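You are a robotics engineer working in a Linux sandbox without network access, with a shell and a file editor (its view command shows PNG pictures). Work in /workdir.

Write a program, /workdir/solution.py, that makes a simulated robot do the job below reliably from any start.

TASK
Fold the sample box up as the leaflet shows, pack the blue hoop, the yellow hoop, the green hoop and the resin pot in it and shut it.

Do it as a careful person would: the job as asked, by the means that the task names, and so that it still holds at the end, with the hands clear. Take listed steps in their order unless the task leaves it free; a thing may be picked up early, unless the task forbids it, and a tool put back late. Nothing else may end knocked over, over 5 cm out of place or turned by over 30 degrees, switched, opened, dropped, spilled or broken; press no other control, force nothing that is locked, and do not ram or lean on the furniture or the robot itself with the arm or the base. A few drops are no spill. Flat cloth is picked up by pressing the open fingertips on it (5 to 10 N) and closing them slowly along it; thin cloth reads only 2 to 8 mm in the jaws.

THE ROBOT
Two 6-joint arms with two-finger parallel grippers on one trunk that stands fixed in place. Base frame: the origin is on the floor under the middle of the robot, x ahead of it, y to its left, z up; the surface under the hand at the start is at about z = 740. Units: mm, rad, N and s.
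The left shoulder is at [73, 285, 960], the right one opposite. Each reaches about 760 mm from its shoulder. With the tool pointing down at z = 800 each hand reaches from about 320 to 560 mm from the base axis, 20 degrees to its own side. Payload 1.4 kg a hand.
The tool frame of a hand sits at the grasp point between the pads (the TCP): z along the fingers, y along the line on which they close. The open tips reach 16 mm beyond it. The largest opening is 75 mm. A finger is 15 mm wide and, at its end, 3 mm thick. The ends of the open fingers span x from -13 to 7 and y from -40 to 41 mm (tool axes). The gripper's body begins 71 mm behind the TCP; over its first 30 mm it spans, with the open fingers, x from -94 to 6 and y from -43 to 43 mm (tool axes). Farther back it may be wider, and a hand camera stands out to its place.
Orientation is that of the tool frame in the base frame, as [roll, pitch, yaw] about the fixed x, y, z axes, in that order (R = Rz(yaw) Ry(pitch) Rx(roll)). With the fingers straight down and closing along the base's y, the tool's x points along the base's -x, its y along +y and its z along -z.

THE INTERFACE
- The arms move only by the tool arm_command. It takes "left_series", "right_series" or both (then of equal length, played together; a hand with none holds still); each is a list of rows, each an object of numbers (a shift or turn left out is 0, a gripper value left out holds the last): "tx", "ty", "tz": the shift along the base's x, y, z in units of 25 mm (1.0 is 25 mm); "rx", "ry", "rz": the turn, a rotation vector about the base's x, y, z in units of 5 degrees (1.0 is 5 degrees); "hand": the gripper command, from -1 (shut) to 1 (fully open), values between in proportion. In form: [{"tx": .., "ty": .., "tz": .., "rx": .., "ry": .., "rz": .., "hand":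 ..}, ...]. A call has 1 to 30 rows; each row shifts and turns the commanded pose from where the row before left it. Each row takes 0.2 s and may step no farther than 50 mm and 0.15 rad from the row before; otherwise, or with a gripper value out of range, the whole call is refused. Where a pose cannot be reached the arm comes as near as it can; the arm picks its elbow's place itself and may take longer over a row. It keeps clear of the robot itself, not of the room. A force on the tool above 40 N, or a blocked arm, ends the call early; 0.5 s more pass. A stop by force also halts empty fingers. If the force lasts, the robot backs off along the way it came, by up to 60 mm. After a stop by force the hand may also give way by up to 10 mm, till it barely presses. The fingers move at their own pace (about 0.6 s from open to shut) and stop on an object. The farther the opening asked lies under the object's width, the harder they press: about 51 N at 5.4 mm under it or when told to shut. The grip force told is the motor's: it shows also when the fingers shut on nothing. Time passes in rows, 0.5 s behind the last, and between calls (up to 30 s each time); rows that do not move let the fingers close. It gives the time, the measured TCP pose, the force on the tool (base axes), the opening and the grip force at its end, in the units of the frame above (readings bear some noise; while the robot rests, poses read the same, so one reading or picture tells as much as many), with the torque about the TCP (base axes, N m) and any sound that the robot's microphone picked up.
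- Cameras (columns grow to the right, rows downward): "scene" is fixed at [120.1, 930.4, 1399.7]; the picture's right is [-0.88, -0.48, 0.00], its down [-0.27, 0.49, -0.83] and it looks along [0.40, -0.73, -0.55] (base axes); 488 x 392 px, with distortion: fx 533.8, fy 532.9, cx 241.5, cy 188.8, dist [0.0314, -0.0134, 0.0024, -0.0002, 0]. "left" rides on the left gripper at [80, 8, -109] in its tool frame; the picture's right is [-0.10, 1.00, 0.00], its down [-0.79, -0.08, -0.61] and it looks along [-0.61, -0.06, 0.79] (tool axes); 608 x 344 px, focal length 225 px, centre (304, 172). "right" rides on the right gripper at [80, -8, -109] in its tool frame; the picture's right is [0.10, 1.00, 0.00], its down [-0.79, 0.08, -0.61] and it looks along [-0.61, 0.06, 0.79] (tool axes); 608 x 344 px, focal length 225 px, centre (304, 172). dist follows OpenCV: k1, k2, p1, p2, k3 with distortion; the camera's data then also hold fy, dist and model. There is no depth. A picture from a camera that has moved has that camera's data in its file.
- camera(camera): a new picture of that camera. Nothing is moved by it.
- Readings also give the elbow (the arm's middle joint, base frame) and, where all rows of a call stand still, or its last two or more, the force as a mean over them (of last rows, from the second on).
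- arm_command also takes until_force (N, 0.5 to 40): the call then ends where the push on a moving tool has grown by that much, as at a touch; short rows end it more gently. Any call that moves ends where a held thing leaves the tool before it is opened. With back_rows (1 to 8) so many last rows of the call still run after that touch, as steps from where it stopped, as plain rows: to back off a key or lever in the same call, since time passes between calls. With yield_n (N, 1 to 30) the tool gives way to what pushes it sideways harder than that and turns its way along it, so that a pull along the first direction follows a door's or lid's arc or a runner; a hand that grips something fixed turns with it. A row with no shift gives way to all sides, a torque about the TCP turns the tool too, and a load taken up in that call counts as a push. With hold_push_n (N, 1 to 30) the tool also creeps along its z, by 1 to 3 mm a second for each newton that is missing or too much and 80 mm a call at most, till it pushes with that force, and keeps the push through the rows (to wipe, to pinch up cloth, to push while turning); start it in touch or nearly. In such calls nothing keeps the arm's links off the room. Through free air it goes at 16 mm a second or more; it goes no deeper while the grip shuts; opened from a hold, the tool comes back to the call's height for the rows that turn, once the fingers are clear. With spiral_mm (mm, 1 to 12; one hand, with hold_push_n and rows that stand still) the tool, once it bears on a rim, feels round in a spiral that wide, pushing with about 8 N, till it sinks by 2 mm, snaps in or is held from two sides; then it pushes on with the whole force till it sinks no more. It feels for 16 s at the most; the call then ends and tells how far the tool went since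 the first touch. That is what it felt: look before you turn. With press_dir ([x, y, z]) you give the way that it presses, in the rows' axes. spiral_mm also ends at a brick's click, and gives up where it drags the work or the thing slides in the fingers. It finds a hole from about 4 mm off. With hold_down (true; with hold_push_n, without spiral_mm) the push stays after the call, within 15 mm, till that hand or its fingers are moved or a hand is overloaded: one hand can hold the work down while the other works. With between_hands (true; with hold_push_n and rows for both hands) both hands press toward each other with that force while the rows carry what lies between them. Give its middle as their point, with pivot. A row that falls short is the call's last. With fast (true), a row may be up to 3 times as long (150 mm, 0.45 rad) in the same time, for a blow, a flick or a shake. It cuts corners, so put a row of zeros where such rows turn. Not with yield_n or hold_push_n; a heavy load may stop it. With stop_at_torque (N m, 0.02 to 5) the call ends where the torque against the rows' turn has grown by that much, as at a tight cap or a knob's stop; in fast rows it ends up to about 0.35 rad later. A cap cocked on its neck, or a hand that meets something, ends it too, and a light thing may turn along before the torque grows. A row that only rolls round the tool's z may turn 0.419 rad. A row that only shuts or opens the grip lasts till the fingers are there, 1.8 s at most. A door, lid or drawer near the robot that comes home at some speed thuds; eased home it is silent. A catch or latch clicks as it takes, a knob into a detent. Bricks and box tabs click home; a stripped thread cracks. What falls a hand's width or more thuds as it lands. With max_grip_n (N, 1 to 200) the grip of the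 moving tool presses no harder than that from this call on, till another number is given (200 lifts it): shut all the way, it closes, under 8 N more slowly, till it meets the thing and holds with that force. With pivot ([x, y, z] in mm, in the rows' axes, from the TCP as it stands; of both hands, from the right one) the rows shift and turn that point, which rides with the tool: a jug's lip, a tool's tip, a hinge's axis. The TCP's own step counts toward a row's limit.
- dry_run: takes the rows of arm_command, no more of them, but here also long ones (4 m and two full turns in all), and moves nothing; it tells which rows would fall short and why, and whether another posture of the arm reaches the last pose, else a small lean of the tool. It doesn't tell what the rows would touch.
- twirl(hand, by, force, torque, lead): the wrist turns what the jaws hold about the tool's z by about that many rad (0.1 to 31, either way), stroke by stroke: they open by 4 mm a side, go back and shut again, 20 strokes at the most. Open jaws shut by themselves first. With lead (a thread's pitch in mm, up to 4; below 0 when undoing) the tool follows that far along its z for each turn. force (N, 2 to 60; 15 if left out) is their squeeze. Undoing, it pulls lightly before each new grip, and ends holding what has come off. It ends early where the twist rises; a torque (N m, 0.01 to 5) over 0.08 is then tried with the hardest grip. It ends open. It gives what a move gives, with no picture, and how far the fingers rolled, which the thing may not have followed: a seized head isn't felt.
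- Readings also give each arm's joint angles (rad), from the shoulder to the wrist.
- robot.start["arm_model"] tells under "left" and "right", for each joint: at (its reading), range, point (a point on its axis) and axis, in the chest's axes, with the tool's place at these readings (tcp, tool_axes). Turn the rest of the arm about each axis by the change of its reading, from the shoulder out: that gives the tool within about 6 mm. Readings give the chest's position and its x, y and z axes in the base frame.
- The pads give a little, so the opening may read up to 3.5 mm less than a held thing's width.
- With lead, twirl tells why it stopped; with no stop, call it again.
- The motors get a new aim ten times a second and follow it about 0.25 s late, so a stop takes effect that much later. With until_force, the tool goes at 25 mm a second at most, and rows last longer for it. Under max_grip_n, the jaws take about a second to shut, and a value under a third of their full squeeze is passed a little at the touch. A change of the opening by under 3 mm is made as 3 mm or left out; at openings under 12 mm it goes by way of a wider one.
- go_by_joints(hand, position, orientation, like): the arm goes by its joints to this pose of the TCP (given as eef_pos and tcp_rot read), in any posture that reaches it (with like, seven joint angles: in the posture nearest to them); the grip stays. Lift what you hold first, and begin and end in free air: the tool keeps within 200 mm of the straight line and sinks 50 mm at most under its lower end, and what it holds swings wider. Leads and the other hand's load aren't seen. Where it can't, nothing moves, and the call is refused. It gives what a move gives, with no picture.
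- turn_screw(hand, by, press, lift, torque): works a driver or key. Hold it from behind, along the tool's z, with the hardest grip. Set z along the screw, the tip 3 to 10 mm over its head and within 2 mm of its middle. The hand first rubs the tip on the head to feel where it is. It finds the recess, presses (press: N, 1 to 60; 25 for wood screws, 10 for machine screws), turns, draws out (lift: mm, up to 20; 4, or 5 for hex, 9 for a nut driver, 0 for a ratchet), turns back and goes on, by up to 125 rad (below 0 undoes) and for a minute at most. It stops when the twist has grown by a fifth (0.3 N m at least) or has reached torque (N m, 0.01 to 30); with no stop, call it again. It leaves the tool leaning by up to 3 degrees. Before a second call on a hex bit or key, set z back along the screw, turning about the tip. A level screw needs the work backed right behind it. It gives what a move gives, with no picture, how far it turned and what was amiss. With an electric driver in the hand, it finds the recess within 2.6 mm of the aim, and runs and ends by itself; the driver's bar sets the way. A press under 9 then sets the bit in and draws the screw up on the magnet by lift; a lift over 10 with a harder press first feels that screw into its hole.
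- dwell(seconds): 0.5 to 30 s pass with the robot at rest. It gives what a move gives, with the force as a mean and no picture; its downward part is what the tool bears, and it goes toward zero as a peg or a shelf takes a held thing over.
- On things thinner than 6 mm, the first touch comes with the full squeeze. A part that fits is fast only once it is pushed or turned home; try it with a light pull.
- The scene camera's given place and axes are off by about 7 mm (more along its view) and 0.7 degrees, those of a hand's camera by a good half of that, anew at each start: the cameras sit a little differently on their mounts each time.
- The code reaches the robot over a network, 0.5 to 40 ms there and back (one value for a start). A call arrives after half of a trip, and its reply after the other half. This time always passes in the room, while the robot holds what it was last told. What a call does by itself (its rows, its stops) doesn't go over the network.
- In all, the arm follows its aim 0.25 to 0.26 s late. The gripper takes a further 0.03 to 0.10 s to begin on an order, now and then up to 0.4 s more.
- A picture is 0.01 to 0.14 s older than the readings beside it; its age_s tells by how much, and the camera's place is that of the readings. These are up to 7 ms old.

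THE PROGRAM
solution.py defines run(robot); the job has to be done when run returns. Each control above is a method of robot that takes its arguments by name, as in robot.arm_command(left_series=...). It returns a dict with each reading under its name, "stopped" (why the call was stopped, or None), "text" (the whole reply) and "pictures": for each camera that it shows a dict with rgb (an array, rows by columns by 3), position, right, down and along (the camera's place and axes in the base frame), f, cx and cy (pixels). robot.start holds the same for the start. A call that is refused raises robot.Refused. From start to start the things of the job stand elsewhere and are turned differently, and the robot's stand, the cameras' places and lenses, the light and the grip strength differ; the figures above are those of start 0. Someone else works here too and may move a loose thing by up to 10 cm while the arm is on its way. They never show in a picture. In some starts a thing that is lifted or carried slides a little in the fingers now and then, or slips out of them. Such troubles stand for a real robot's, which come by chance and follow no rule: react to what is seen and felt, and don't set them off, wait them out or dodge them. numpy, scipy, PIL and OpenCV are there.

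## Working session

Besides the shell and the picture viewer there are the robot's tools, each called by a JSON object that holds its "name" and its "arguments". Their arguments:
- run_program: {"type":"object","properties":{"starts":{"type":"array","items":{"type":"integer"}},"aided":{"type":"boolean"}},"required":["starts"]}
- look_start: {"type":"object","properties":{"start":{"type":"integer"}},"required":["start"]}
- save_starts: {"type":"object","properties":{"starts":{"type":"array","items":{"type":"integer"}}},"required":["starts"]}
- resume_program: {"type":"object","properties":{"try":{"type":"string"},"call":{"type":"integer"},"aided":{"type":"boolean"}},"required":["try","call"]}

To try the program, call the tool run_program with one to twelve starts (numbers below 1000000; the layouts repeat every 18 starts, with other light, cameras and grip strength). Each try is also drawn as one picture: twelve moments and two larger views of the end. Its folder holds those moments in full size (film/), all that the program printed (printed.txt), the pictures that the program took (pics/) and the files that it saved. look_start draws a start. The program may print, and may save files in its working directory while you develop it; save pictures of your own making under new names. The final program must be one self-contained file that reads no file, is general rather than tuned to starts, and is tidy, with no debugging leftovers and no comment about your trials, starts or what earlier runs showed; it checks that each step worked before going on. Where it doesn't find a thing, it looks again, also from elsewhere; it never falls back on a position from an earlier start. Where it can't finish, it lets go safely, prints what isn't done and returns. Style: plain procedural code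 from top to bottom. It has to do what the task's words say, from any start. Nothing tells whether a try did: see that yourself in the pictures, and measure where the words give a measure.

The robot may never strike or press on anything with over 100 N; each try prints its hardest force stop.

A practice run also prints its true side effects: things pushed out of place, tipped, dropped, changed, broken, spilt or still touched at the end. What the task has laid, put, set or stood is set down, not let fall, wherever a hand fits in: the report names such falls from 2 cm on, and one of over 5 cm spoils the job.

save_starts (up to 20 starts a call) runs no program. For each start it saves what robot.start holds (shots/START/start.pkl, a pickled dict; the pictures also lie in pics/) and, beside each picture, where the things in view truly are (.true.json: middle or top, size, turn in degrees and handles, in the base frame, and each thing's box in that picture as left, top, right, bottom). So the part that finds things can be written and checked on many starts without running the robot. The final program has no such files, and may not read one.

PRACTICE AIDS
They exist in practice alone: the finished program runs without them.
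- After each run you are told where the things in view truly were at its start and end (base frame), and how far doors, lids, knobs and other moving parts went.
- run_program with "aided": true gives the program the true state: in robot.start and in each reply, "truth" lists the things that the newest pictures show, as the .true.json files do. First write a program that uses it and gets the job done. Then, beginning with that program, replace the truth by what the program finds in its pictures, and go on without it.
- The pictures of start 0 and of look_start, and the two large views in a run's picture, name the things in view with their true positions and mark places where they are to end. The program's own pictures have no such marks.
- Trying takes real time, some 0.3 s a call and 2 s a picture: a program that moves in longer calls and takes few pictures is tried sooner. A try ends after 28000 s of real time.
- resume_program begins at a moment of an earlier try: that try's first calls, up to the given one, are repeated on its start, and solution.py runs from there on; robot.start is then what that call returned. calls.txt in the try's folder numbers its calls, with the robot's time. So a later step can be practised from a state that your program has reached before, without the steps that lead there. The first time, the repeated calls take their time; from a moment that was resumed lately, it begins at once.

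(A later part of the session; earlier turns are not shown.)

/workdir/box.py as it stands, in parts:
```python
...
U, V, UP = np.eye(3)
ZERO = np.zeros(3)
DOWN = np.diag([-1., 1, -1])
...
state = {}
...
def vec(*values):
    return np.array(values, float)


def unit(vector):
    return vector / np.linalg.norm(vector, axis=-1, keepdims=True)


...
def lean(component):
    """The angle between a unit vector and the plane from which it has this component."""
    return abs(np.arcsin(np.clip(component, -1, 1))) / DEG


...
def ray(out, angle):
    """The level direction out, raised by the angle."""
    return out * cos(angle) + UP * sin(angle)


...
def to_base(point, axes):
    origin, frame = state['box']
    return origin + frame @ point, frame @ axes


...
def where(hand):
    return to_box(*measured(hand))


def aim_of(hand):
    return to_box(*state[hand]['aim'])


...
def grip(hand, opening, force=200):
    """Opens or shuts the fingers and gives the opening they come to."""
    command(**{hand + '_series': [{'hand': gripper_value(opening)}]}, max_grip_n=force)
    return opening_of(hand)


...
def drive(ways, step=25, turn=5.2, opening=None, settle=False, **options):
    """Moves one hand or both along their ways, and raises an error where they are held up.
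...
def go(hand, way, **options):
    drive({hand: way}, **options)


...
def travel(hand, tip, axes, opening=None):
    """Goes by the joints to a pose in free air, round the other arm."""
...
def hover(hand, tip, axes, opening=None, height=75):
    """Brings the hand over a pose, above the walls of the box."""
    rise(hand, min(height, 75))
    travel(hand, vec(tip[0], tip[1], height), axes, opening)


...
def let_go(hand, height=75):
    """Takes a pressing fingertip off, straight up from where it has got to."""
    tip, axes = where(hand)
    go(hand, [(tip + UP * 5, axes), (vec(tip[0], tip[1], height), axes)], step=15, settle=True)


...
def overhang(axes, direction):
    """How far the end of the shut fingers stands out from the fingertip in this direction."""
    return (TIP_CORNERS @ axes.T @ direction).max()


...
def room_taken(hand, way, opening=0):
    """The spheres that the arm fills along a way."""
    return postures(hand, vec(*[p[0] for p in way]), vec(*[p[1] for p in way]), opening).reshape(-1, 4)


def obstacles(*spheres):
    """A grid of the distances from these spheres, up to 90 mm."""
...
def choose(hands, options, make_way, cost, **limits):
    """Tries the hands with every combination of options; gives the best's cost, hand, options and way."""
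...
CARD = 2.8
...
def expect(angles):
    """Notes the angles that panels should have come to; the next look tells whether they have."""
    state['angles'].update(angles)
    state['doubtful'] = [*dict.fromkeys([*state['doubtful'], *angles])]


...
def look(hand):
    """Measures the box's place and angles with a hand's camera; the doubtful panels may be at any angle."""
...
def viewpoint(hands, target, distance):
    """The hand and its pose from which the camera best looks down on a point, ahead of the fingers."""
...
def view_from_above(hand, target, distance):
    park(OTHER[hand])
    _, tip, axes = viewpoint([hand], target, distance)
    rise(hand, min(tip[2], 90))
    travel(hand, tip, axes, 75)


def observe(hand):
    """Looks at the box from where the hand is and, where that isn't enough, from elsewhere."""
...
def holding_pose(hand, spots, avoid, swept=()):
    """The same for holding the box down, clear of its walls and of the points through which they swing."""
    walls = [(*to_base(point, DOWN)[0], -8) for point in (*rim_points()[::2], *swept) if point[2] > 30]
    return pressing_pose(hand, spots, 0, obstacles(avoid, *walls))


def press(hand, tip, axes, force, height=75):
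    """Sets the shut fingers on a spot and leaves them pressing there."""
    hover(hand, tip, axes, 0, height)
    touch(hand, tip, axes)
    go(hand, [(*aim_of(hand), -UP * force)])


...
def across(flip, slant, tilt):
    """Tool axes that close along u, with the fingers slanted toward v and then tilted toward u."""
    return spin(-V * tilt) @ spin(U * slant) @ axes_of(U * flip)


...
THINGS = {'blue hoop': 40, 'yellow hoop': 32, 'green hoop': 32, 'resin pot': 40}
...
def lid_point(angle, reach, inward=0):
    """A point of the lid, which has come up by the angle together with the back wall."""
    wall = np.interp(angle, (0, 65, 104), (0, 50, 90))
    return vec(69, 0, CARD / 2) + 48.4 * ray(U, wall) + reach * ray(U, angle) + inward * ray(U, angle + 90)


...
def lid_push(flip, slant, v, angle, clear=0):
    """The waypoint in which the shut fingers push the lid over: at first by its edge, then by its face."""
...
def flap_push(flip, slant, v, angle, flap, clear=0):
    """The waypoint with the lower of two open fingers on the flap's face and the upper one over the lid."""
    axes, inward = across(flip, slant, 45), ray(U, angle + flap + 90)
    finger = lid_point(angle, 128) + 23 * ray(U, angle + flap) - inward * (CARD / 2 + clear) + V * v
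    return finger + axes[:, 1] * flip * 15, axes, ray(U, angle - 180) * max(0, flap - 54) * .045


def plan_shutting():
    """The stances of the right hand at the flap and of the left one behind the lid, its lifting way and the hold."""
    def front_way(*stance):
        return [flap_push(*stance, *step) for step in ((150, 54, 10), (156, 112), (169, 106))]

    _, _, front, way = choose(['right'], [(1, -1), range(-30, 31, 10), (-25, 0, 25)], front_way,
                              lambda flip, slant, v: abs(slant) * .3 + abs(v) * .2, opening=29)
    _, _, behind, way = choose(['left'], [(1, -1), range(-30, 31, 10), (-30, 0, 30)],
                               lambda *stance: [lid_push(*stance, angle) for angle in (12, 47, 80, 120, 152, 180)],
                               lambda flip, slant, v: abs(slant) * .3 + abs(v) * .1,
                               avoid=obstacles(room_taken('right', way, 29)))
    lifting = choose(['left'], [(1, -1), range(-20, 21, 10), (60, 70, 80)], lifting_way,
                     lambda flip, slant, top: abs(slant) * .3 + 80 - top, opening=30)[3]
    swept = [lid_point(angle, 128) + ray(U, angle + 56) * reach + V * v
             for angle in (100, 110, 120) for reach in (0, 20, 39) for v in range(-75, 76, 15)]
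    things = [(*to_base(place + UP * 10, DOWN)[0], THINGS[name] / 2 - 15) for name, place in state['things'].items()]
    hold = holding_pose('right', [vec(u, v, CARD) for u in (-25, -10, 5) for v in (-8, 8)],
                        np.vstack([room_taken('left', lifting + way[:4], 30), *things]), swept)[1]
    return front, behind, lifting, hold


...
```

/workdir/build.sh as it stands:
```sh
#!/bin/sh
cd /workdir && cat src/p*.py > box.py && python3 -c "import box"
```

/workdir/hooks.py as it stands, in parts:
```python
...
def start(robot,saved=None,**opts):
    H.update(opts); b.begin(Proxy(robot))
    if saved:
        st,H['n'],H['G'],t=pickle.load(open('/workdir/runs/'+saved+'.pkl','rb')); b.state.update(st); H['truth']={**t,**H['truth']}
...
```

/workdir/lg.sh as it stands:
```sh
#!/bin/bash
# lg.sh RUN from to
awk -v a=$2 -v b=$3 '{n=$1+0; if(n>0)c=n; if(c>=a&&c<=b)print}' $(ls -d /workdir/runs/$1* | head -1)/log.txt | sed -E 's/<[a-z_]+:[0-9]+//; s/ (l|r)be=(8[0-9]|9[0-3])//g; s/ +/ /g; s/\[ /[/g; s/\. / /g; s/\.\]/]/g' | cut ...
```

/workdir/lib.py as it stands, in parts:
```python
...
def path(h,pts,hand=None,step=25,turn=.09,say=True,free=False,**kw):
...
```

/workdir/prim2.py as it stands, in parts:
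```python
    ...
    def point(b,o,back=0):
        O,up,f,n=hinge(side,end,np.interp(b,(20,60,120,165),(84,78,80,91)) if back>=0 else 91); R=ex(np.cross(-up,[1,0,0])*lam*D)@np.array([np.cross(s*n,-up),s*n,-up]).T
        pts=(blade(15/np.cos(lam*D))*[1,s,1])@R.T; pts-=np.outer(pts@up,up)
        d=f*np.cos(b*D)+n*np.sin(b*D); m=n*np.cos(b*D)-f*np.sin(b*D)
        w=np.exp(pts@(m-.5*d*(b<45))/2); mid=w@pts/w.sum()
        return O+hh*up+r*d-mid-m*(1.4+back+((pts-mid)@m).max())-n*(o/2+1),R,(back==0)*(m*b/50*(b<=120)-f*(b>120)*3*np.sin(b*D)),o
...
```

```bash
cd /workdir && sed -n 110,426p src/p2.py
```

```text
def pixel_values(image, pixels):
    return map_coordinates(image, [pixels[..., 1], pixels[..., 0]], order=1, cval=0)


def outline(view, pose, angles):
    """The box's outline as the camera sees it: its points, their panels and the outward normals in the picture."""
    height, width = view['light'].shape
    mask = np.zeros((2 * height, 2 * width), np.uint8)
    poses, faces, tangents, owners = panel_poses(angles), [], [], []
    for name, (points, directions) in RIMS.items():
        shift, turn = poses[name]
        both = shift + (points[:, None] + vec(UP, -UP) * CARD / 2) @ turn.T
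        ahead = (both[:, 0] - pose[0]) @ pose[1][:, 2] > 15
        if ahead.any():
            corners = (project(view, pose, both[ahead]).reshape(-1, 2) * 32).astype(np.int32)
            cv2.fillConvexPoly(mask, cv2.convexHull(corners), 1, shift=4)
        keep = ahead & directions.any(1)
        faces.append(both[keep])
        tangents.append(directions[keep] @ turn.T)
        owners += [name] * keep.sum()
    faces, tangents = np.vstack(faces), np.vstack(tangents)
    pixels = project(view, pose, faces)
    along = project(view, pose, faces[:, 0] + tangents) - pixels[:, 0]
    normals = unit(along[:, ::-1] * (1, -1) + 1e-9)
    faces, pixels, normals = np.vstack([faces] * 2), np.vstack([pixels] * 2), np.vstack([normals, -normals])
    outer = np.arange(len(faces)), np.einsum('nfk,nk->nf', pixels, normals).argmax(1)
    covered = pixel_values(mask, 2 * (pixels[outer][:, None] + normals[:, None] * vec(-1.5, 1, 2.5, 4.5)[:, None]))
    free = (covered == (1, 0, 0, 0)).all(1)
    return faces[outer][free], np.array(owners * 2)[free], normals[free], mask[::2, ::2]


def edge_offsets(view, pixels, normals, reach):
    """How far along the normals card gives way to the table, and for which pixels it does so within reach."""
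    offsets = np.arange(-reach - 3, reach + 3.1, .5)
    lines = pixels[:, None] + normals[:, None] * offsets[:, None]
    card, light, tint = (pixel_values(view[key], lines) for key in ('card', 'light', 'tint'))
    colour = tint * (light + .05)
    drop = (colour[:, 4:-8] - colour[:, 8:-4]) * (card[:, :-12] > .3) * (card[:, 12:] < -.3)
    peak = np.clip(drop.argmax(1), 1, drop.shape[1] - 2)
    before, at, after = (drop[np.arange(len(peak)), peak + k] for k in (-1, 0, 1))
    found = (at > .015) & (at >= before) & (at >= after)
    return offsets[peak + 6] + .25 * (before - after) / np.minimum(before - 2 * at + after, -1e-5), found


def fit_box(view, pose, angles, pivot, spread, bends, reaches):
    """Fits the box's outline to a picture; gives the camera's pose in the box's frame, the angles and the support.

    The box may turn about the pivot and shift, with the spread as standard deviations, and its creases may
    give by the bends. The support is the number of outline points on an edge, and their share.
    """
    spread = np.r_[spread, list(bends.values())]
    change, fitted, turned = np.zeros(len(spread)), pose, dict(angles)
    for reach in reaches:
        points, owners, normals, _ = outline(view, fitted, turned)
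        pixels = project(view, fitted, points)
        offsets, found = edge_offsets(view, pixels, normals, reach)
        inward = ((pixels - view['centre']) * normals).sum(1) / view['focal']
        depth = (points - fitted[0]) @ fitted[1][:, 2]
        slope = np.c_[normals, -inward] @ fitted[1].T * (view['focal'] / depth)[:, None]
        columns, poses = [np.cross(points - pivot, slope) * DEG, slope], panel_poses(turned)
        for name in bends:
            (shift, turn), (_, crease, out, _) = poses[name], PANELS[name]
            moved = np.isin(owners, [other for other in PANELS if name in lineage(other)])
            columns.append(np.cross(points - shift - turn @ crease, slope) @ turn @ np.cross(out, UP) * DEG * moved)
        slopes, step = np.column_stack(columns), 0 * change
        for _ in range(4):
            weighted = slopes.T * found / (1 + ((offsets - slopes @ step) / (.3 + reach / 6)) ** 2) / (1 + reach / 2)
            step = np.linalg.solve(weighted @ slopes + np.diag(spread ** -2), weighted @ offsets - change / spread ** 2)
        change += step
        back = spin(-change[:3])
        fitted = (pivot + back @ (pose[0] - pivot - change[3:6]), back @ pose[1])
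        turned.update({name: angles[name] + bend for name, bend in zip(bends, change[6:])})
    beside = pixel_values(view['card'], pixels[:, None] + normals[:, None] * vec(-3, 3)[:, None])
    support = (found & (abs(offsets) < 1.5)).sum()
    return fitted, turned, (support, support / max(1, support, (abs(beside) > .3).all(1).sum()))


def search(view, image, inside, outside, around, reach, step, turns):
    """The place (x, y, yaw) round a given one at which a shape has the image high inside and low outside."""
    shifts = np.arange(-reach, reach + .1, step)
    places = vec(*itertools.product(around[0] + shifts, around[1] + shifts, [TABLE]))
    image, best = cv2.GaussianBlur(image, (0, 0), 1.5), (-np.inf,)
    for yaw in around[2] + turns:
        pixels = project(view, view['pose'], places[:, None] + np.vstack([inside, outside]) @ spin(UP * yaw).T)
        values = cv2.remap(image, pixels.astype(np.float32), None, cv2.INTER_NEAREST)
        scores = values[:, :len(inside)].mean(1) - values[:, len(inside):].mean(1)
        best = max(best, (scores.max(), *places[scores.argmax(), :2], yaw))
    return vec(*best[1:])


def search_box(view, reach, step, turns):
    """Looks for the box, folded as it is, round the place where it was."""
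    above = {'focal': 400, 'centre': vec(300, 300), 'light': np.zeros((600, 600))}
    eye = to_box(*view['pose'])[0]
    pose = (eye, axes_of(unit(np.cross(U, U * 55 - eye)), unit(U * 55 - eye)))
    above['focal'] = np.linalg.norm(eye - U * 55) * .8
    points, _, normals, _ = outline(above, pose, state['angles'])
    points, aside = points[::4], normals[::4] @ pose[1][:, :2].T
    sight = points - eye
    aside = unit(aside - sight * aside[:, 2:] / sight[:, 2:]) * (4 + .6 * step)
    set_box(*search(view, view['card'], points - aside, points + aside, box_pose(), reach, step, turns))


def fit_flat(view):
    """The pose of the camera over the flat blank, from the picture alone, or None."""
    pose = to_box(*view['pose'])
    pivot = pose[0] + pose[1][:, 2] * 150
    pose, _, (count, share) = fit_box(view, pose, FLAT, pivot, vec(4, 4, 4, 25, 25, 25), {},
                                      (30, 30, 20, 20, 12, 8, 5, 3, 3, 3))
    return pose if count > 70 and share > .75 else None


def fingertips(view):
    """The pixels of the open fingers' tips, in a hand's own picture."""
    tips = []
    for left in (215, 335):
        patch = cv2.resize(view['light'][125:185, left:left + 60], None, fx=4, fy=4)
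        dark = patch < (np.percentile(patch[-20:], 8) + min(np.median(patch[:20]), .7)) / 2
        dark = cv2.morphologyEx(dark.astype(np.uint8), cv2.MORPH_OPEN, np.ones((7, 7)))
        count, labels, stats, _ = cv2.connectedComponentsWithStats(dark)
        if count < 2:
            return np.full((2, 2), np.nan)
        rows, columns = np.nonzero(labels == 1 + stats[1:, cv2.CC_STAT_AREA].argmax())
        tips.append((left + (columns[rows < rows.min() + 14].mean() + .5) / 4 - .5, 124.5 + rows.min() / 4))
    return vec(*tips)


def solve_errors(sightings):
    """Finds the errors of both arms and the blank's place that best explain the views of the blank."""
    tip_corners = vec((6.5, -39.4, 16), (6.5, 39.4, 16))
    usual = np.r_[[3] * 6, [10] * 3, [.5] * 3, [4] * 3]

    def misfits(guess):
        set_box(*guess[:3])
        out = []
        for hand, errors in zip(HANDS, guess[3:].reshape(2, -1)):
            out.append(errors / usual)
            for view in sightings[hand]:
                (place, axes), seen = to_box(*true_camera(hand, view['joints'], errors)), view['seen']
                out += [spin_of(seen[1] @ axes.T) / .3, place - seen[0] + 150 * (axes - seen[1])[:, 2]]
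            if sightings[hand]:
                mount = (CAMERA_PLACE[hand] + errors[12:], spin(errors[9:12]) @ CAMERA_AXES[hand])
                tips = np.nanmedian([view['tips'] for view in sightings[hand]], 0)
                out.append(np.nan_to_num(project(sightings[hand][0], mount, tip_corners) - tips).ravel() / .4)
        return np.concatenate(out)

    guess = np.r_[box_pose(), state['errors']['left'], state['errors']['right']]
    guess = least_squares(misfits, guess, loss='soft_l1', f_scale=2, x_scale=np.r_[10, 10, 2, usual, usual],
                          max_nfev=15).x
    set_box(*guess[:3])
    for hand, errors in zip(HANDS, guess[3:].reshape(2, -1)):
        q = joints_for(hand, *state[hand]['aim'])
        state['errors'][hand] = errors
        tcp, axes = true_tool(hand, q, errors)
        state[hand]['aim'] = (tcp + axes @ TIP, axes)


def viewpoints(hand, count):
    """Poses from which the hand's camera sees the blank well, in postures as unlike each other as can be."""
    random = np.random.default_rng(0)
    axes = ATTITUDES[random.integers(len(ATTITUDES), size=6000)]
    tips = random.uniform((-130, -130, 60), (130, 130, 110), (len(axes), 3))
    eyes, sights = tips + axes @ (CAMERA_PLACE[hand] - TIP), axes @ CAMERA_AXES[hand]
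    corners = np.vstack([PANELS[name][3] for name in PANELS if 'ear' in name or 'wing' in name or 'wall' in name])
    local = (corners - eyes[:, None]) @ sights
    x, y = local[..., 0] / np.maximum(local[..., 2], 1), local[..., 1] / np.maximum(local[..., 2], 1)
    shown = ((abs(x) < 1.3) & (y > -.72) & (y < np.where(abs(x) < .7, 0, .3))).mean(1)
    good = (lean(axes[:, 2, 2]) > 52) & (postures(hand, tips[:, None], axes[:, None])[:, 0] > .12)
    spheres = postures(hand, tips, axes, 75)
    good &= ((spheres[..., 0] - spheres[..., 3] > 175) | (spheres[..., 2] - spheres[..., 3] > 870)).all(1)
    other = room_taken(OTHER[hand], [aim_of(OTHER[hand])], 75)
    for *centre, radius in other[other[:, 3] > 17]:
        good &= (np.linalg.norm(spheres[..., :3] - centre, axis=-1) - spheres[..., 3] > radius + 30).all(1)
    good &= shown >= min(.6, np.percentile(shown[good], 60))
    tips, axes = tips[good], axes[good]
    joints = vec(*[joints_for(hand, *to_base(*pose)) for pose in zip(tips, axes)]) * (1, 1.5, 1, 1.5, 1.5, .6)
    chosen = [int(np.argmax(shown[good] - .3 * np.linalg.norm(joints - joints.mean(0), axis=1)))]
    while len(chosen) < count:
        chosen.append(cdist(joints, joints[chosen]).min(1).argmax())
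    chosen[1:] = sorted(chosen[1:], key=lambda index: joints[index, 5])
    return [(tips[index], axes[index]) for index in chosen]


def find_blank():
    """Finds the flat blank and measures on it how the arms and their cameras differ from their readings."""
    sightings = {hand: [] for hand in HANDS}
    first = {camera: prepare(camera, picture) for camera, picture in state['robot'].start['pictures'].items()}
    search_box(first['scene'], 260, 13, np.arange(0, 360, 5))
    for hand in HANDS:
        park(OTHER[hand])
        for pose in viewpoints(hand, 9):
            travel(hand, *pose, 75)
            view, before = take(hand), state['box']
            if len(sightings[hand]) < 2:
                search_box(view, 72, 8, np.arange(-12, 13, 3))
            view.update(seen=fit_flat(view), tips=fingertips(view))
            state['box'] = before
            if view['seen']:
                sightings[hand].append(view)
                solve_errors(sightings)
        if len(sightings[hand]) < 5:
            raise RuntimeError('the flat blank was not found')
    park('right')


def rim_contrast(view, pose, angles, name):
    """How sharply the light changes across a panel's free edges, which also shows them in front of other card."""
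    name = name.replace('wall top', 'inner wall')
    (points, directions), (_, crease, out, _), (shift, turn) = RIMS[name], PANELS[name], panel_poses(angles)[name]
    free = directions.any(1) & ((points - crease) @ out > 12)
    pixels, ahead = (project(view, pose, shift + (points + directions * k)[free] @ turn.T) for k in (0, 1))
    lines = pixels[:, None] + unit((ahead - pixels)[:, None, ::-1] * (1, -1) + 1e-9) * np.arange(-3, 4)[:, None]
    light, card = pixel_values(view['light'], lines[:, 1:-1]), pixel_values(view['card'], lines)
    seen = (card.max(1) > .5) & (abs(card[:, [0, -1]]) > .3).all(1)
    return np.where(seen, np.minimum(abs(np.diff(np.log(light + .05))).sum(1), .5), .1).mean()


def likeliest_angle(view, pose, angles, name):
    """The angle of a panel that best fits the card and the edges in the picture; in doubt, the expected one."""
    def score(angle):
        trial = {**angles, name: angle}
        cover = (outline(view, pose, trial)[3] * view['card']).sum()
        return cover + 2500 * rim_contrast(view, pose, trial, name) - 2 * abs(angle - angles[name])

    return max(range(-60 if 'ear' in name else 0, 130, 3), key=score)


def expect(angles):
    """Notes the angles that panels should have come to; the next look tells whether they have."""
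    state['angles'].update(angles)
    state['doubtful'] = [*dict.fromkeys([*state['doubtful'], *angles])]


def note_lock():
    """Notes that the tabs are home, which holds the front wall, the sides and their front ears square."""
    state['angles'].update(LOCKED)
    state.update(locked=LOCKED, doubtful=[name for name in state['doubtful'] if name not in LOCKED])


def look(hand):
    """Measures the box's place and angles with a hand's camera; the doubtful panels may be at any angle."""
    view, before, doubtful = take(hand), state['box'], state['doubtful']
    spread = vec(.4, .4, 3, 8, 8, 1.5)
    bends = {name: 4 for name, angle in state['angles'].items()
             if (angle or name in doubtful) and name not in state['locked']}
    for reach, step, turn in ((0, 0, 0), (36, 6, 12), (130, 10, 45)):
        state['box'] = before
        if reach:
            search_box(view, reach, step, np.arange(-turn, turn + 1, 3))
        tip, angles = where(hand)[0], dict(state['angles'])
        pose = fit_box(view, to_box(*view['pose']), angles, tip, spread, {}, (14, 10, 6))[0]
        for name in doubtful:
            angles[name] = likeliest_angle(view, pose, angles, name)
        pose, angles, (count, share) = fit_box(view, pose, angles, tip, spread, bends, (8, 5, 3, 3))
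        state['support'] = count, share
        if count > 35 and share > .65:
            frame, tip = view['pose'][1] @ pose[1].T, measured(hand)[0]
            yaw = np.arctan2(frame[1, 0], frame[0, 0]) / DEG
            set_box(*(tip - spin(UP * yaw) @ (pose[0] + (tip - view['pose'][0]) @ frame))[:2], yaw)
            state.update(angles=angles, doubtful=[])
            return True
    state['box'] = before
    return False


def viewpoint(hands, target, distance):
    """The hand and its pose from which the camera best looks down on a point, ahead of the fingers."""
    plans = []
    for hand in hands:
        sights = ATTITUDES @ CAMERA_AXES[hand] @ unit(vec(0, -.3, 1))
        tips = target - distance * sights - ATTITUDES @ (CAMERA_PLACE[hand] - TIP)
        costs = 90 - lean(sights[:, 2]) + 8 * np.linalg.norm(ATTITUDES - aim_of(hand)[1], axis=(1, 2))
        cost, index = cheapest(hand, tips[:, None], ATTITUDES[:, None], costs, margin=.1)
        plans.append((cost, hand, tips[index], ATTITUDES[index]))
    return min(plans, key=lambda plan: plan[0])[1:]


def view_from_above(hand, target, distance):
    park(OTHER[hand])
    _, tip, axes = viewpoint([hand], target, distance)
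    rise(hand, min(tip[2], 90))
    travel(hand, tip, axes, 75)


def observe(hand):
    """Looks at the box from where the hand is and, where that isn't enough, from elsewhere."""
    if look(hand):
        return
    for target, distance in ((U * 20, 330), (U * 70, 400), (-U * 30, 400)):
        view_from_above(hand, target, distance)
        if look(hand):
            return
    raise RuntimeError('the box was lost from sight')


BOARD = vec(80, 85, 8)


def match_board(view, around, reach, step, turns):
    """The place of the grey board in a picture, near a given one."""
    grey = np.clip((.76 - view['light']) / .08, -1, 1) * (view['light'] > .36)
    grey = np.where(view['card'] > .5, -1, grey).astype(np.float32)
    square = rim_of(vec((-80, -80, 0), (-80, 80, 0), (80, 80, 0), (80, -80, 0)))[0][::4] / 80
    inside, outside = (square * (BOARD + margin) + UP * BOARD[2] for margin in (-2 - step * .7, 2 + step * .7))
    return search(view, grey, inside, outside, around, reach, step, turns)


def find_board():
    """Finds the board with the things, to the right of the blank, so that the box can be kept clear of it."""
    board = box_pose() * (1, 1, 0) - (0, 270, 0)
    for reach, step, turns in ((180, 12, np.arange(0, 90, 9)), (60, 6, np.arange(0, 180, 6))):
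        view_from_above('right', to_box(vec(*board[:2], TABLE), DOWN)[0], 380)
        view = take('right')
        board = match_board(view, board, reach, step, turns)
    state['board'] = match_board(view, board, 8, 2, np.arange(-4, 5, 2))
```

```bash
cd /workdir && ./lg.sh 090_start0 585 655 260 | sed -E 's/\| fw=90.*tab\([^)]*\)//' | cut -c1-190; cat runs/090_start0/printed.txt | tail -12; cat src/p6.py
```

```text
585 1054s travel:328 R 10 [-14 -21.6 115.6] e [-1.3 -1.8 0.8] F [-1 3 1] o75.0 g0  
586 LOOK r observe:868 True 168 1.00 [349.3 -33.6 85.6] err [-3.2 -0.9 -0.2]
587 SPOT pack:1511 -0.00 blue [-10.1 50.7] e[10 -0.7]
588 1056s travel:328 R 6 [-188.8 -39.6 155.7] e [-1 -0.6 -0.5] F [-0 -1 -0] o75.0 g0  
589 SPOT search_thing:1432 0.37 yellow [-170.1 -24.6] e[11.7 -3.1] green [-260.6 -97.7] e[12.7 -2.9] resin [-229 79.9] e[14 -1.8]
CHOOSE plan_packing:1460 0 right (0, 60, 0)
590 1061s travel:328 R 22 [-172.1 -24.6 66 ] e [0.4 -0.9 -0.2] F [0 -2 0] o75.0 g0  
591 SPOT pick_up:1472 -0.00 yellow [-167.3 -27.3] e[14.7 -0.5]
592 1062s pick_up:1475 R 3 [-169.3 -27.3 36 ] e [-0.7 -0.8 -0.4] F [0 -0 -0] o54.0 g0  
593 1065s pick_up:1476 R 11 [-169.3 -27.3 -6 ] e [-1.1 -0.6 11.4] F [2 -2 4] o54.0 g0  
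594 1066s pick_up:1478 R 1 [-170.5 -28 8.4] e [-2.4 1.4 0.1] F [1 -0 -0] o54.0 g0  
595 1068s grip:207 R 1 [-170.5 -28 8.4] e [-3.2 1.8 0.7] F [0 -1 0] o31.2 g12  
596 1070s pick_up:1482 R 5 [-170.5 -28 66 ] e [-2.5 0.5 1.3] F [0 0 -1] o20.0 g0  stopped in row 5 (right hand): the held thing left the tool; the commanded pose is now the
597 1073s travel:328 R 10 [-12 -49.7 64 ] e [-0.2 2.1 -0.3] F [-1 2 1] o0.0 g9  
598 1074s rise:334 R 2 [-12 -49.7 90 ] e [1.3 0.2 -0.6] F [0 -0 -0] o0.0 g9  
599 1075s travel:328 R 4 [6.6 24.8 115.7] e [-0.2 0.5 -1.4] F [2 -1 -0] o74.8 g0  
600 LOOK r observe:868 True 200 1.00 [354.4 -33.2 85.2] err [1.9 -0.5 -0.6]
601 SPOT pack:1511 -0.00 blue [-8.6 51.7] e[14.2 1.5]
602 1077s travel:328 R 5 [-152.4 -7 155.6] e [-2.5 -1 1.6] F [1 -1 -0] o74.8 g0  
603 SPOT search_thing:1432 0.02 yellow [-154.8 -33.8] e[15.3 -0.3] green [-259 -95.6] e[14.2 -1.2]
CHOOSE plan_packing:1460 0 right (260, 60, 0)
604 1083s travel:328 R 25 [-154.5 -31.9 66 ] e [2.5 -2.8 -0 ] F [-2 2 0] o74.8 g0  
605 SPOT pick_up:1472 0.01 yellow [-156.3 -32.5] e[13.9 -1.7]
606 1084s pick_up:1475 R 3 [-156 -30.6 36 ] e [0.8 2.4 -0.2] F [0 1 1] o53.8 g0  
607 1086s pick_up:1476 R 11 [-156 -30.6 -6 ] e [1.5 -1.1 11.1] F [0 1 1] o53.8 g0  
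608 1087s pick_up:1478 R 1 [-154.5 -31.7 8.1] e [0.4 1.2 -0.9] F [0 -0 -1] o53.8 g0  
609 1090s grip:207 R 1 [-154.5 -31.7 8.1] e [1.5 1.4 -0.2] F [0 -1 0] o31.6 g8  
610 1091s pick_up:1482 R 5 [-154.5 -31.7 66 ] e [1.5 -0.3 -0.6] F [1 0 -0] o31.6 g8  
611 1096s travel:328 R 25 [-12 -49.7 64 ] e [-1.5 2.5 -1.1] F [-1 1 -1] o31.6 g8  
612 1098s touch:352 R 4 [-12 -49.7 15 ] e [1.9 0.5 -0.8] F [-0 0 1] o31.6 g9  
613 1100s touch:353 R 5 [-12 -49.7 1 ] e [1.5 -0.2 3 ] F [2 -1 4] o31.6 g9  
614 1101s grip:207 R 1 [-12 -49.7 4 ] e [1.6 0 -0.5] F [-1 1 -0] o45.6 g0  
615 1102s let_go:360 R 6 [-10.4 -49.7 80 ] e [1.2 -1.5 -1.2] F [1 -0 -0] o45.6 g0  
616 1104s travel:328 R 4 [6.6 24.8 115.7] e [-1.2 -0.9 -0.4] F [1 -0 1] o75.0 g0  
617 LOOK r observe:868 True 212 1.00 [353.9 -33.2 85.4] err [1.4 -0.5 -0.4]
618 SPOT pack:1511 0.00 blue [-8.9 51.7] e[13.7 1.1] yellow [-8.4 -51.9] e[16 1.2]
619 1106s travel:328 R 8 [-241.2 -78 155.7] e [-1.1 -0.7 1 ] F [0 -1 1] o75.0 g0  
620 SPOT search_thing:1432 0.03 green [-262.1 -97 ] e[15.4 -4.3]
CHOOSE plan_packing:1460 14 right (280, 15, -20)
621 1111s travel:328 R 20 [-261.9 -98.2 66 ] e [0.3 -0.8 -0.3] F [1 2 -1] o75.0 g0  
622 SPOT pick_up:1472 0.03 green [-262.9 -94.3] e[12.7 -4.8]
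623 1112s pick_up:1475 R 2 [-262.7 -95.5 37.4] e [0.3 3.5 -1.5] F [0 0 0] o54.0 g0  
624 1115s pick_up:1476 R 11 [-262.7 -95.5 -4.6] e [0.3 -0.9 10.4] F [0 -0 5] o54.0 g0  
625 1115s pick_up:1478 R 1 [-262.3 -96.4 8.7] e [-0 -0.7 -0.7] F [0 0 -1] o54.0 g0  
626 1118s grip:207 R 1 [-262.3 -96.4 8.7] e [1.2 0.1 -0.4] F [-0 -1 -0] o30.8 g10  
627 1120s pick_up:1482 R 5 [-262.3 -96.4 66 ] e [1.5 -3.8 0.2] F [0 -1 -0] o30.8 g10  
628 1123s travel:328 R 15 [37.2 36.3 65.4] e [-0.7 -0.6 -0.6] F [-1 1 0] o30.8 g10  
629 1125s touch:352 R 4 [37.2 36.3 16.4] e [-0.6 0.1 1.2] F [-0 -0 1] o30.8 g10  
630 1126s touch:353 R 5 [37.2 36.3 2.4] e [2.3 -0.5 3.4] F [0 -0 2] o30.6 g10  
631 1127s grip:207 R 1 [37.2 36.3 5.8] e [2.6 -0.8 0.4] F [-2 1 0] o44.6 g0  
632 1129s let_go:360 R 6 [39.7 35.5 80 ] e [2 -0.6 -0.2] F [1 -1 -1] o44.6 g0  
633 1131s travel:328 R 7 [21.6 14.1 115.6] e [1.7 -0.8 -1.9] F [-2 0 0] o74.6 g0  
634 LOOK r observe:868 True 128 0.99 [352 -34.9 85.9] err [-0.6 -2.2 0.1]
635 SPOT pack:1511 0.00 blue [-8.9 50.7] e[12.8 -1.1] yellow [-8.6 -52.8] e[15 -0.2] green [37.8 31.8] e[12.9 0.1]
636 1134s travel:328 R 12 [-208.6 94.6 155.6] e [-2.3 -1 1.8] F [1 -1 0] o74.6 g0  
637 SPOT search_thing:1432 0.33 resin [-228 81.9] e[15.9 -2.4]
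CHOOSE plan_packing:1460 18 right (0, 345, -20)
638 1136s travel:328 R 8 [-226.8 81.9 66 ] e [-2.8 1.2 0.8] F [0 -1 0] o74.6 g0  
639 SPOT pick_up:1472 0.15 resin [-234 82.9] e[14.5 -8.4]
640 1137s pick_up:1475 R 2 [-232.8 82.9 37.4] e [1.1 3.1 -0.6] F [0 0 0] o61.6 g0  
641 1140s pick_up:1476 R 11 [-232.8 82.9 -4.6] e [0.8 0.4 5.2] F [-1 1 6] o61.6 g0  
642 1141s pick_up:1478 R 1 [-232 83.3 3.5] e [-0 2.9 -0.6] F [-0 -1 -1] o61.6 g0  
643 1143s grip:207 R 1 [-232 83.3 3.5] e [0.3 4.5 -0.3] F [-1 1 -0] o39.2 g13  
644 1145s pick_up:1482 R 6 [-232 83.3 66 ] e [-0.2 0.8 0.3] F [1 -0 -0] o39.2 g13  
645 1148s travel:328 R 10 [37.2 -36.3 65.4] e [-3.3 3 -1.8] F [-1 -0 0] o38.8 g12  
646 1149s touch:352 R 4 [37.2 -36.3 16.4] e [-1.3 0.5 0.1] F [-0 0 0] o38.8 g11  
647 1151s touch:353 R 5 [37.2 -36.3 2.4] e [0.3 -1.5 3.5] F [0 1 -0] o38.8 g11  
648 1152s grip:207 R 1 [37.2 -36.3 5.8] e [-0.1 -1.1 -0.7] F [1 -1 -1] o52.8 g0  
649 1154s let_go:360 R 6 [37.1 -37.4 80 ] e [1.1 -2.4 -0.7] F [-0 0 -1] o52.8 g0  
650 1156s travel:328 R 9 [21.6 14.1 115.6] e [2.5 1.8 -0.4] F [-3 2 0] o74.8 g0  
651 LOOK r observe:868 True 130 0.99 [352.7 -34.2 85.9] err [0.2 -1.5 0.1]
652 SPOT pack:1511 0.00 blue [-10.7 50.6] e[13.5 -2.2] yellow [-10.3 -52.9] e[15.7 -1.2] green [36 31.8] e[13.6 -1 ]
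653 1159s travel:328 R 11 [-213.6 97.6 155.6] e [-0.6 -0 1 ] F [1 0 1] o74.8 g0  
654 SPOT search_thing:1432 0.02
655 1161s travel:328 R 7 [-195.2 -37.5 235.6] e [-1.6 1.3 -0.5] F [-1 1 -0] o74.8 g0  
resume (np.float64(7.4468671887219795), '087_start0/raise_wings_and_flap')
-2.8138303536863987
586 LOOK r observe:868<pack:1510 True 168 1.00 [349.3 -33.6  85.6] err [-3.2 -0.9 -0.2]
! 596 1070s pick_up:1482<pack:1507 stopped in row 5 (right hand): the held thing left the tool; the commanded pose is now the
Traceback (most recent call last):
  File "/workdir/box.py", line 1503, in pack
    search_thing(loose[0])
    ~~~~~~~~~~~~^^^^^^^^^^
  File "/workdir/box.py", line 1434, in search_thing
    raise RuntimeError(f'the {name} was not found')
RuntimeError: the resin pot was not found



# ---------------------------------------------------------------- packing

THINGS = {'blue hoop': 40, 'yellow hoop': 32, 'green hoop': 32, 'resin pot': 40}
COLOURS = {'blue hoop': ((205, .3, .15), (240, 1, 9)), 'yellow hoop': ((39, .42, .15), (65, 1, 9)),
           'green hoop': ((110, .24, .15), (175, 1, 9))}
SPOTS = [vec(-11, 48, 0), vec(-11, -48, 0), vec(36, 36, 0), vec(36, -36, 0)]


def top_view(view, centre, reach):
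    """The picture laid on the level plane through a point, at a pixel for a millimetre, with rows along u."""
    steps = np.arange(-reach, reach + 1.)
    points = centre + np.stack(np.meshgrid(steps, steps, [0], indexing='ij'), -1)[:, :, 0]
    pixels = project(view, to_box(*view['pose']), points).astype(np.float32)
    return cv2.remap(view['rgb'].astype(np.float32), pixels, None, cv2.INTER_LINEAR)


def find_hoop(view, name, around, reach):
    """The middle of the largest patch of a hoop's colour and size, or None."""
    mask = cv2.inRange(cv2.cvtColor(top_view(view, around + UP * 17, reach), cv2.COLOR_RGB2HSV), *COLOURS[name])
    mask = cv2.morphologyEx(mask, cv2.MORPH_CLOSE, np.ones((7, 7)))
    contours = cv2.findContours(mask, cv2.RETR_EXTERNAL, cv2.CHAIN_APPROX_SIMPLE)[0]
    patches = [cv2.moments(cv2.convexHull(contour)) for contour in contours]
    patches = [patch for patch in patches if .35 < patch['m00'] / THINGS[name] ** 2 < 2]
    if not patches:
        return None
    patch = max(patches, key=lambda patch: patch['m00'])
    return around + vec(patch['m01'] / patch['m00'] - reach, patch['m10'] / patch['m00'] - reach, 0)


def find_pot(view, around, reach):
    """The middle of the evenly white disc that best shows a rim all round and a label, or None."""
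    white = cv2.GaussianBlur(top_view(view, around + UP * 29, reach).min(2), (0, 0), .6)
    inner, outer = (vec(*[np.roll(white, (round(radius * cos(way)), round(radius * sin(way))), (0, 1))
                          for way in range(0, 360, 15)])[:, 24:-24, 24:-24] for radius in (16, 23))
    label = cv2.blur(cv2.morphologyEx(white, cv2.MORPH_BLACKHAT, np.ones((11, 11))), (19, 19))[24:-24, 24:-24]
    rim = np.sort(np.minimum(inner - outer, .3), 0)[2:8].mean(0)
    score = (rim + np.minimum(2 * label, .08)) * (inner.min(0) > np.maximum(.45, .6 * inner.max(0)))
    state['support'] = 0, score.max()
    if score.max() < .09:
        return None
    peak = np.unravel_index(cv2.GaussianBlur(score, (0, 0), 1.5).argmax(), score.shape)
    return around + vec(peak[0] + 24 - reach, peak[1] + 24 - reach, 0)


def spot_things(around, reach):
    """Takes a picture with the right hand and notes where the things near a point are; gives their names."""
    view = take('right')
    places = {name: find_hoop(view, name, around, reach) for name in COLOURS}
    places['resin pot'] = find_pot(view, around, reach)
    places = {name: place for name, place in places.items() if place is not None}
    state['things'].update(places)
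    return list(places)


def search_thing(name):
    """Looks for a thing where it was last seen, then over the board, the box and the table round them."""
    board = to_box(vec(*state['board'][:2], TABLE), DOWN)[0]
    for around, distance in ((state['things'].get(name, board), 300), (board, 380), (ZERO, 300), (board / 2, 380),
                             (board + V * 130, 380), (board - V * 130, 380), (board - U * 130, 380)):
        view_from_above('right', around, distance)
        if name in spot_things(around, distance // 2):
            return
    raise RuntimeError(f'the {name} was not found')


def is_packed(name):
    """Whether a thing lies in the box, clear of where the lid's wings and flap come down."""
    place, radius = state['things'].get(name, -U * 200), THINGS[name] / 2
    return -42 < place[0] - radius and place[0] + radius < 66 and abs(place[1]) + radius < 77


def grasp_pose(place, heading, slant):
    """The pose with the fingertips on the table on both sides of a round thing."""
    axes = spin(UP * heading) @ spin(V * slant) @ DOWN
    return (place + axes @ vec(2, 0, 9)) * (1, 1, 0) + UP * overhang(axes, -UP), axes


def plan_packing(name):
    """The poses in which a thing is best taken and set down on a free spot, upright and clear of all else."""
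    def trial(heading, final_heading, slant):
        poses = grasp_pose(state['things'][name], heading, slant), grasp_pose(spot, final_heading, slant)
        return [(tip + UP * height, axes) for tip, axes in poses for height in (6, 66)]

    others = {other: place for other, place in state['things'].items() if other != name}
    spot = max(SPOTS, key=lambda spot: min([40] + [np.linalg.norm(spot - place) for place in others.values()]))
    spheres = [(*to_base(place + UP * 12, DOWN)[0], THINGS[other] / 2) for other, place in others.items()]
    spheres += [(*to_base(point, DOWN)[0], 0) for point in rim_points()[::2] if point[2] > 25]
    spheres += list(room_taken('left', [aim_of('left')], 75))
    cost, _, (heading, final_heading, slant), _ = choose(
        ['right'], [range(0, 360, 20), range(0, 360, 15), range(-40, 41, 10)], trial,
        lambda heading, final_heading, slant: abs(slant) * .5, avoid=obstacles(*spheres), opening=THINGS[name] + 18)
    if cost > 500:
        raise RuntimeError(f'the {name} is out of reach')
    return (heading, slant), spot, grasp_pose(spot, final_heading, slant)


def pick_up(name, stance):
    """Takes a thing, if a last look from above shows it still there; gives the opening with which it is held."""
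    planned = state['things'][name]
    hover('right', *grasp_pose(planned, *stance), 75, 66)
    if name not in spot_things(planned, 60) or np.linalg.norm(state['things'][name] - planned) > 12:
        return 0
    tip, axes = grasp_pose(state['things'][name], *stance)
    go('right', [(tip + UP * 36, axes)], step=15, settle=True, opening=THINGS[name] + 22)
    go('right', [(tip - UP * 6, axes)], step=4, until_force=3)
    tip, axes = where('right')[0], aim_of('right')[1]
    go('right', [(tip + UP * 3, axes)])
    width = grip('right', 0, 9) if tip[2] < 17 else 0
    if width < 14:
        grip('right', THINGS[name] + 22)
    go('right', [(vec(tip[0], tip[1], 66), axes)], step=12)
    return width


def set_down(tip, axes):
    """Carries what the right hand holds into the box and lets go of it on the floor, unless it slips out before."""
    travel('right', tip + UP * 64, axes)
    if opening_of('right') > 14:
        touch('right', tip + UP * 7, axes)
        grip('right', opening_of('right') + 14)
        let_go('right', 80)


def pack():
    """Packs the things one by one, and looks after each whether it lies in the box."""
    view_from_above('right', U * 20, 300)
    observe('right')
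    for _ in range(14):
        loose = [name for name in THINGS if not is_packed(name)]
        if not loose:
            return
        search_thing(loose[0])
        if is_packed(loose[0]):
            continue
        stance, spot, final = plan_packing(loose[0])
        if pick_up(loose[0], stance) > 14:
            set_down(*final)
            view_from_above('right', ZERO, 260)
            observe('right')
            seen = spot_things(ZERO, 110)
            state['things'] = {name: place for name, place in state['things'].items()
                               if name in seen or not is_packed(name)}
    raise RuntimeError('not all things are in the box')
```

```bash
cd /workdir && python - <<'E'
import re
s=open('src/p7.py').read()
head=s[:s.index('def plan_shutting')]
new='''def lid_angle():
    return state['angles']['back wall'] + state['angles']['lid']


def plan_shutting():
    """The stances of the right hand at the flap and of the left one behind the lid."""
    def front_way(*stance):
        return [flap_push(*stance, *step) for step in ((150, 54, 10), (156, 112), (169, 106))]

    _, _, front, way = choose(['right'], [(1, -1), range(-30, 31, 10), (-25, 0, 25)], front_way,
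                              lambda flip, slant, v: abs(slant) * .3 + abs(v) * .2, opening=29)
    _, _, behind, _ = choose(['left'], [(1, -1), range(-30, 31, 10), (-30, 0, 30)],
                             lambda *stance: [lid_push(*stance, angle) for angle in (12, 47, 80, 120, 152, 180)],
                             lambda flip, slant, v: abs(slant) * .3 + abs(v) * .1,
                             avoid=obstacles(room_taken('right', way, 29)))
    return front, behind


def get_behind_lid(behind, angle):
    tip, axes = lid_push(*behind, angle, 25)
    travel('left', vec(tip[0] + 20, tip[1], max(130, tip[2] + 40)), axes, 0)
    go('left', [(tip, axes)], settle=True)


def lift_lid():
    """With the floor held down, lifts the flat lid by its flap and bends it up from behind."""
    behind = plan_shutting()[1]
    swing = [lid_push(*behind, angle) for angle in (12, 30, 47, 65, 80, 95, 110)]
    way = choose(['left'], [(1, -1), range(-20, 21, 10), (60, 70, 80)], lifting_way,
                 lambda flip, slant, top: abs(slant) * .3 + 80 - top, opening=30)[3]
    things = [(*to_base(place + UP * 10, DOWN)[0], THINGS[name] / 2 - 15) for name, place in state['things'].items()]
    hold = holding_pose('right', [vec(u, v, CARD) for u in (-25, -10, 5) for v in (-8, 8)],
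                        np.vstack([room_taken('left', way + swing, 30), *things]),
                        [lid_point(110, 128) + ray(U, 166) * 39 + V * v for v in range(-75, 76, 15)])[1]
    tip, axes = way[0]
    hover('left', tip - axes[:, 2] * 50, axes, 30, 90)
    press('right', *hold, 14, 90)
    observe('left')
    expect({'back wall': 44, 'lid': 6})
    go('left', [(tip - axes[:, 2] * 45, axes), (tip, axes)], step=15, settle=True)
    grip('left', 0, 10)
    go('left', way[1:] + way[4:1:-1], step=15)
    tip, axes = aim_of('left')
    go('left', [(tip, axes, ZERO, 30), (tip, axes), (tip - axes[:, 2] * 50, axes)], max_grip_n=200)
    get_behind_lid(behind, 12)
    go('left', swing + swing[-2:2:-1] + [lid_push(*behind, 47, 45)], step=12)
    let_go('right', 90)


def tuck_flap(front, behind):
    """Bends the flap in behind the front wall, with the left hand as a stop at the back wall, and lowers the lid."""
    tip, slanted, _ = flap_push(*front, 150, 54, 10)
    go('right', [(where('right')[0] + UP * 5, slanted), (vec(-105, tip[1], 75), slanted),
                 (tip - U * 40, slanted, ZERO, 29)], step=10, max_grip_n=200)
    on_lid, axes = lid_push(*behind, 152)
    go('left', [(on_lid, axes)], step=8)
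    go('right', [(tip, slanted)], step=10, settle=True)
    go('right', [flap_push(*front, *step) for step in ((152, 59), (156, 62))], step=6)
    stop = vec(68.4 + overhang(axes, -U), on_lid[1], 42)
    go('left', [(on_lid + UP * 8, axes), (vec(92, stop[1], 75), axes), (stop + U * 14, axes)])
    go('left', [(stop, axes)], step=4)
    for steps in ([(156, flap) for flap in (70, 80, 90, 100, 112)], ((160, 110), (163, 109), (166, 108), (169, 106))):
        way = [flap_push(*front, *step) for step in steps]
        drive({'left': [(stop, axes, -point[2]) for point in way], 'right': way}, step=12)
    drive({'left': [(stop + U * 14, axes)], 'right': [way[-1][:2]]}, step=4)
    go('left', [(vec(92, stop[1], 85), axes), lid_push(*behind, 168, 20)])
    go('left', [lid_push(*behind, 168)], step=6)
    go('right', [(way[-1][0] - slanted[:, 2] * back, slanted) for back in (15, 70)], step=10)
    go('left', [lid_push(*behind, angle) for angle in (174, 181)], step=4, until_force=12)


def close_lid():
    """With the front wall held down, swings the lid over the box; then tucks its flap in."""
    front, behind = plan_shutting()
    hover('right', vec(-56, front[2], 0), across(*front[:2], 45), 0, 90)
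    get_behind_lid(behind, 47)
    press('right', vec(-56, front[2], 49), across(*front[:2], 45), 14, 90)
    expect({'back wall': 90, 'lid': 90})
    go('left', [lid_push(*behind, angle) for angle in (47, 65, 80, 95, 110, 125, 135, 145)], step=12)
    tuck_flap(front, behind)
    go('left', [lid_push(*behind, angle, 12) for angle in (178, 150, 120, 95, 65)], step=15)
    travel('left', *viewpoint(['left'], UP * 30, 330, unit(-U - UP))[1:], 75)
    if not look('left'):
        expect({'back wall': 50, 'lid': 45})


def shut_lid():
    for _ in range(6):
        if state['doubtful'] or 30 < lid_angle() < 174:
            view_from_above('right', -U * 30, 380)
            observe('right')
        if lid_angle() >= 174:
            return
        if lid_angle() < 30:
            lift_lid()
        else:
            close_lid()
    raise RuntimeError('the lid does not stay shut')
'''
open('src/p7.py','w').write(head+new)
s=open('src/p2.py').read()
s=s.replace('''def viewpoint(hands, target, distance):
    """The hand and its pose from which the camera best looks down on a point, ahead of the fingers."""''','''def viewpoint(hands, target, distance, direction=-UP):
    """The hand and its pose from which the camera best looks at a point in this direction, past the fingers."""''')
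s=s.replace("costs = 90 - lean(sights[:, 2]) + 8","costs = 90 - lean(sights @ direction) + 8")
open('src/p2.py','w').write(s)
E
./build.sh; cat > solution.py <<'E'
import sys; sys.path.insert(0,'/workdir')
from hooks import *
from box import *
import box as b
def run(robot):
    start(robot,saved='091_start0/pack',cheat=True)
    steps('shut_lid')
E
```

```text
(no output)
```

{"name": "resume_program", "arguments": {"try": "091_start0", "call": 655, "aided": true}}

```text
start 0: the program ran to its end; ended at 1246 s after 42 calls; force stops 0; side effects: sb yellow was dropped, not set down; yellow hoop was let fall 9 cm into its place; picture: runs/092_start0/film.png
truly, at the start (base frame, mm): sample box middle [375.0, 17.0, 741.0], turned -80.0 degrees; blue hoop middle [428.0, -212.0, 758.0], turned 169.0 degrees; sample box inside top [377.0, 17.0, 743.0], turned -80.0 degrees; yellow hoop middle [350.0, -197.0, 758.0], turned 169.0 degrees; green hoop middle [413.0, -295.0, 758.0], turned 169.0 degrees; resin pot middle [334.0, -280.0, 759.0], turned 169.0 degrees; sample box front wall middle [283.0, 1.0, 741.0], turned to -0.0 degrees (shut 90.0, open 0.0); sample box wall top middle [256.0, -3.0, 741.0], turned to -0.0 degrees (shut 90.0, open 0.0); sample box inner wall middle [230.0, -8.0, 741.0], turned to -0.0 degrees (shut 90.0, open 0.0); sample box left front ear middle [263.0, 110.0, 741.0], turned to -0.0 degrees (shut 90.0, open 0.0); sample box right front ear middle [300.0, -108.0, 741.0], turned to -0.0 degrees (shut 90.0, open 0.0); sample board middle [381.0, -246.0, 744.0], turned 169.0 degrees; sample box left side middle [357.0, 126.0, 741.0], turned to 0.0 degrees (shut 90.0, open 0.0); sample box right side middle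 [394.0, -92.0, 741.0], turned to 0.0 degrees (shut 90.0, open 0.0); sample box back wall middle [467.0, 33.0, 741.0], turned to -0.0 degrees (shut 90.0, open 0.0); sample box left back ear middle [448.0, 141.0, 741.0], turned to 0.0 degrees (shut 90.0, open 0.0)
truly, at the end (base frame, mm): sample box middle [340.0, -27.0, 741.0], turned -4.0 degrees; sample box wall top middle [336.0, -93.0, 790.0], turned to 80.3 degrees (shut 90.0, open 0.0); sample box front wall middle [336.0, -96.0, 766.0], turned to 89.5 degrees (shut 90.0, open 0.0); sample box lid flap middle [336.0, -85.0, 771.0], turned to 87.3 degrees (shut 90.0, open 0.0); sample box inner wall middle [336.0, -89.0, 767.0], turned to 98.7 degrees (shut 90.0, open 0.0); sample box lid middle [341.0, -20.0, 790.0], turned to 92.3 degrees (shut 90.0, open 0.0); sample box back wall middle [345.0, 43.0, 766.0], turned to 87.4 degrees (shut 90.0, open 0.0); sample box left lid wing middle [260.0, -18.0, 772.0], turned to 96.0 degrees (shut 90.0, open 0.0); sample box left side middle [253.0, -22.0, 766.0], turned to 89.1 degrees (shut 90.0, open 0.0); sample box right side middle [426.0, -33.0, 766.0], turned to 91.1 degrees (shut 90.0, open 0.0); sample board middle [382.0, -251.0, 744.0], turned 171.0 degrees; sample box left back ear middle [285.0, 42.0, 766.0], turned to 89.6 degrees (shut 90.0, open 0.0)
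truly, parts that move: sample box front wall turns from 90 (shut) to 0 (open) degrees: -0 at the start, -0 to 90.5 on the way, 89.5 at the end; sample box wall top turns from 90 (shut) to 0 (open) degrees: -0 at the start, -0 to 80.3 on the way, 80.3 at the end; sample box inner wall turns from 90 (shut) to 0 (open) degrees: -0 at the start, -0 to 98.7 on the way, 98.7 at the end; sample box left front ear turns from 90 (shut) to 0 (open) degrees: -0 at the start, -0 to -0 on the way, -0 at the end; sample box right front ear turns from 90 (shut) to 0 (open) degrees: -0 at the start, -0 to -0 on the way, -0 at the end; sample box left side turns from 90 (shut) to 0 (open) degrees: 0 at the start, 0 to 89.1 on the way, 89.1 at the end; sample box right side turns from 90 (shut) to 0 (open) degrees: 0 at the start, 0 to 91.1 on the way, 91.1 at the end; sample box back wall turns from 90 (shut) to 0 (open) degrees: -0 at the start, -0 to 90.5 on the way, 87.4 at the end
661 LOOK l observe:868<lift_lid:1586 True 138 1.00 [348.2 -25.   85.4] err [-4.3  3.7 -0.4]
673 LOOK r observe:868<shut_lid:1639 True 163 0.97 [347.1 -28.   86.1] err [-5.5 -0.4  0.3] bw=37/37 l=8/0
SAVED shut_lid call 697 07:07 1246s [351.3 -25.5  86.3] bw=87 fw=90 iw=99 lbe=90 lfe=90 lw=96 ls=89 l=92 lf=87 rbe=90 rfe=90 rw=93 rs=91 wt=80
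```

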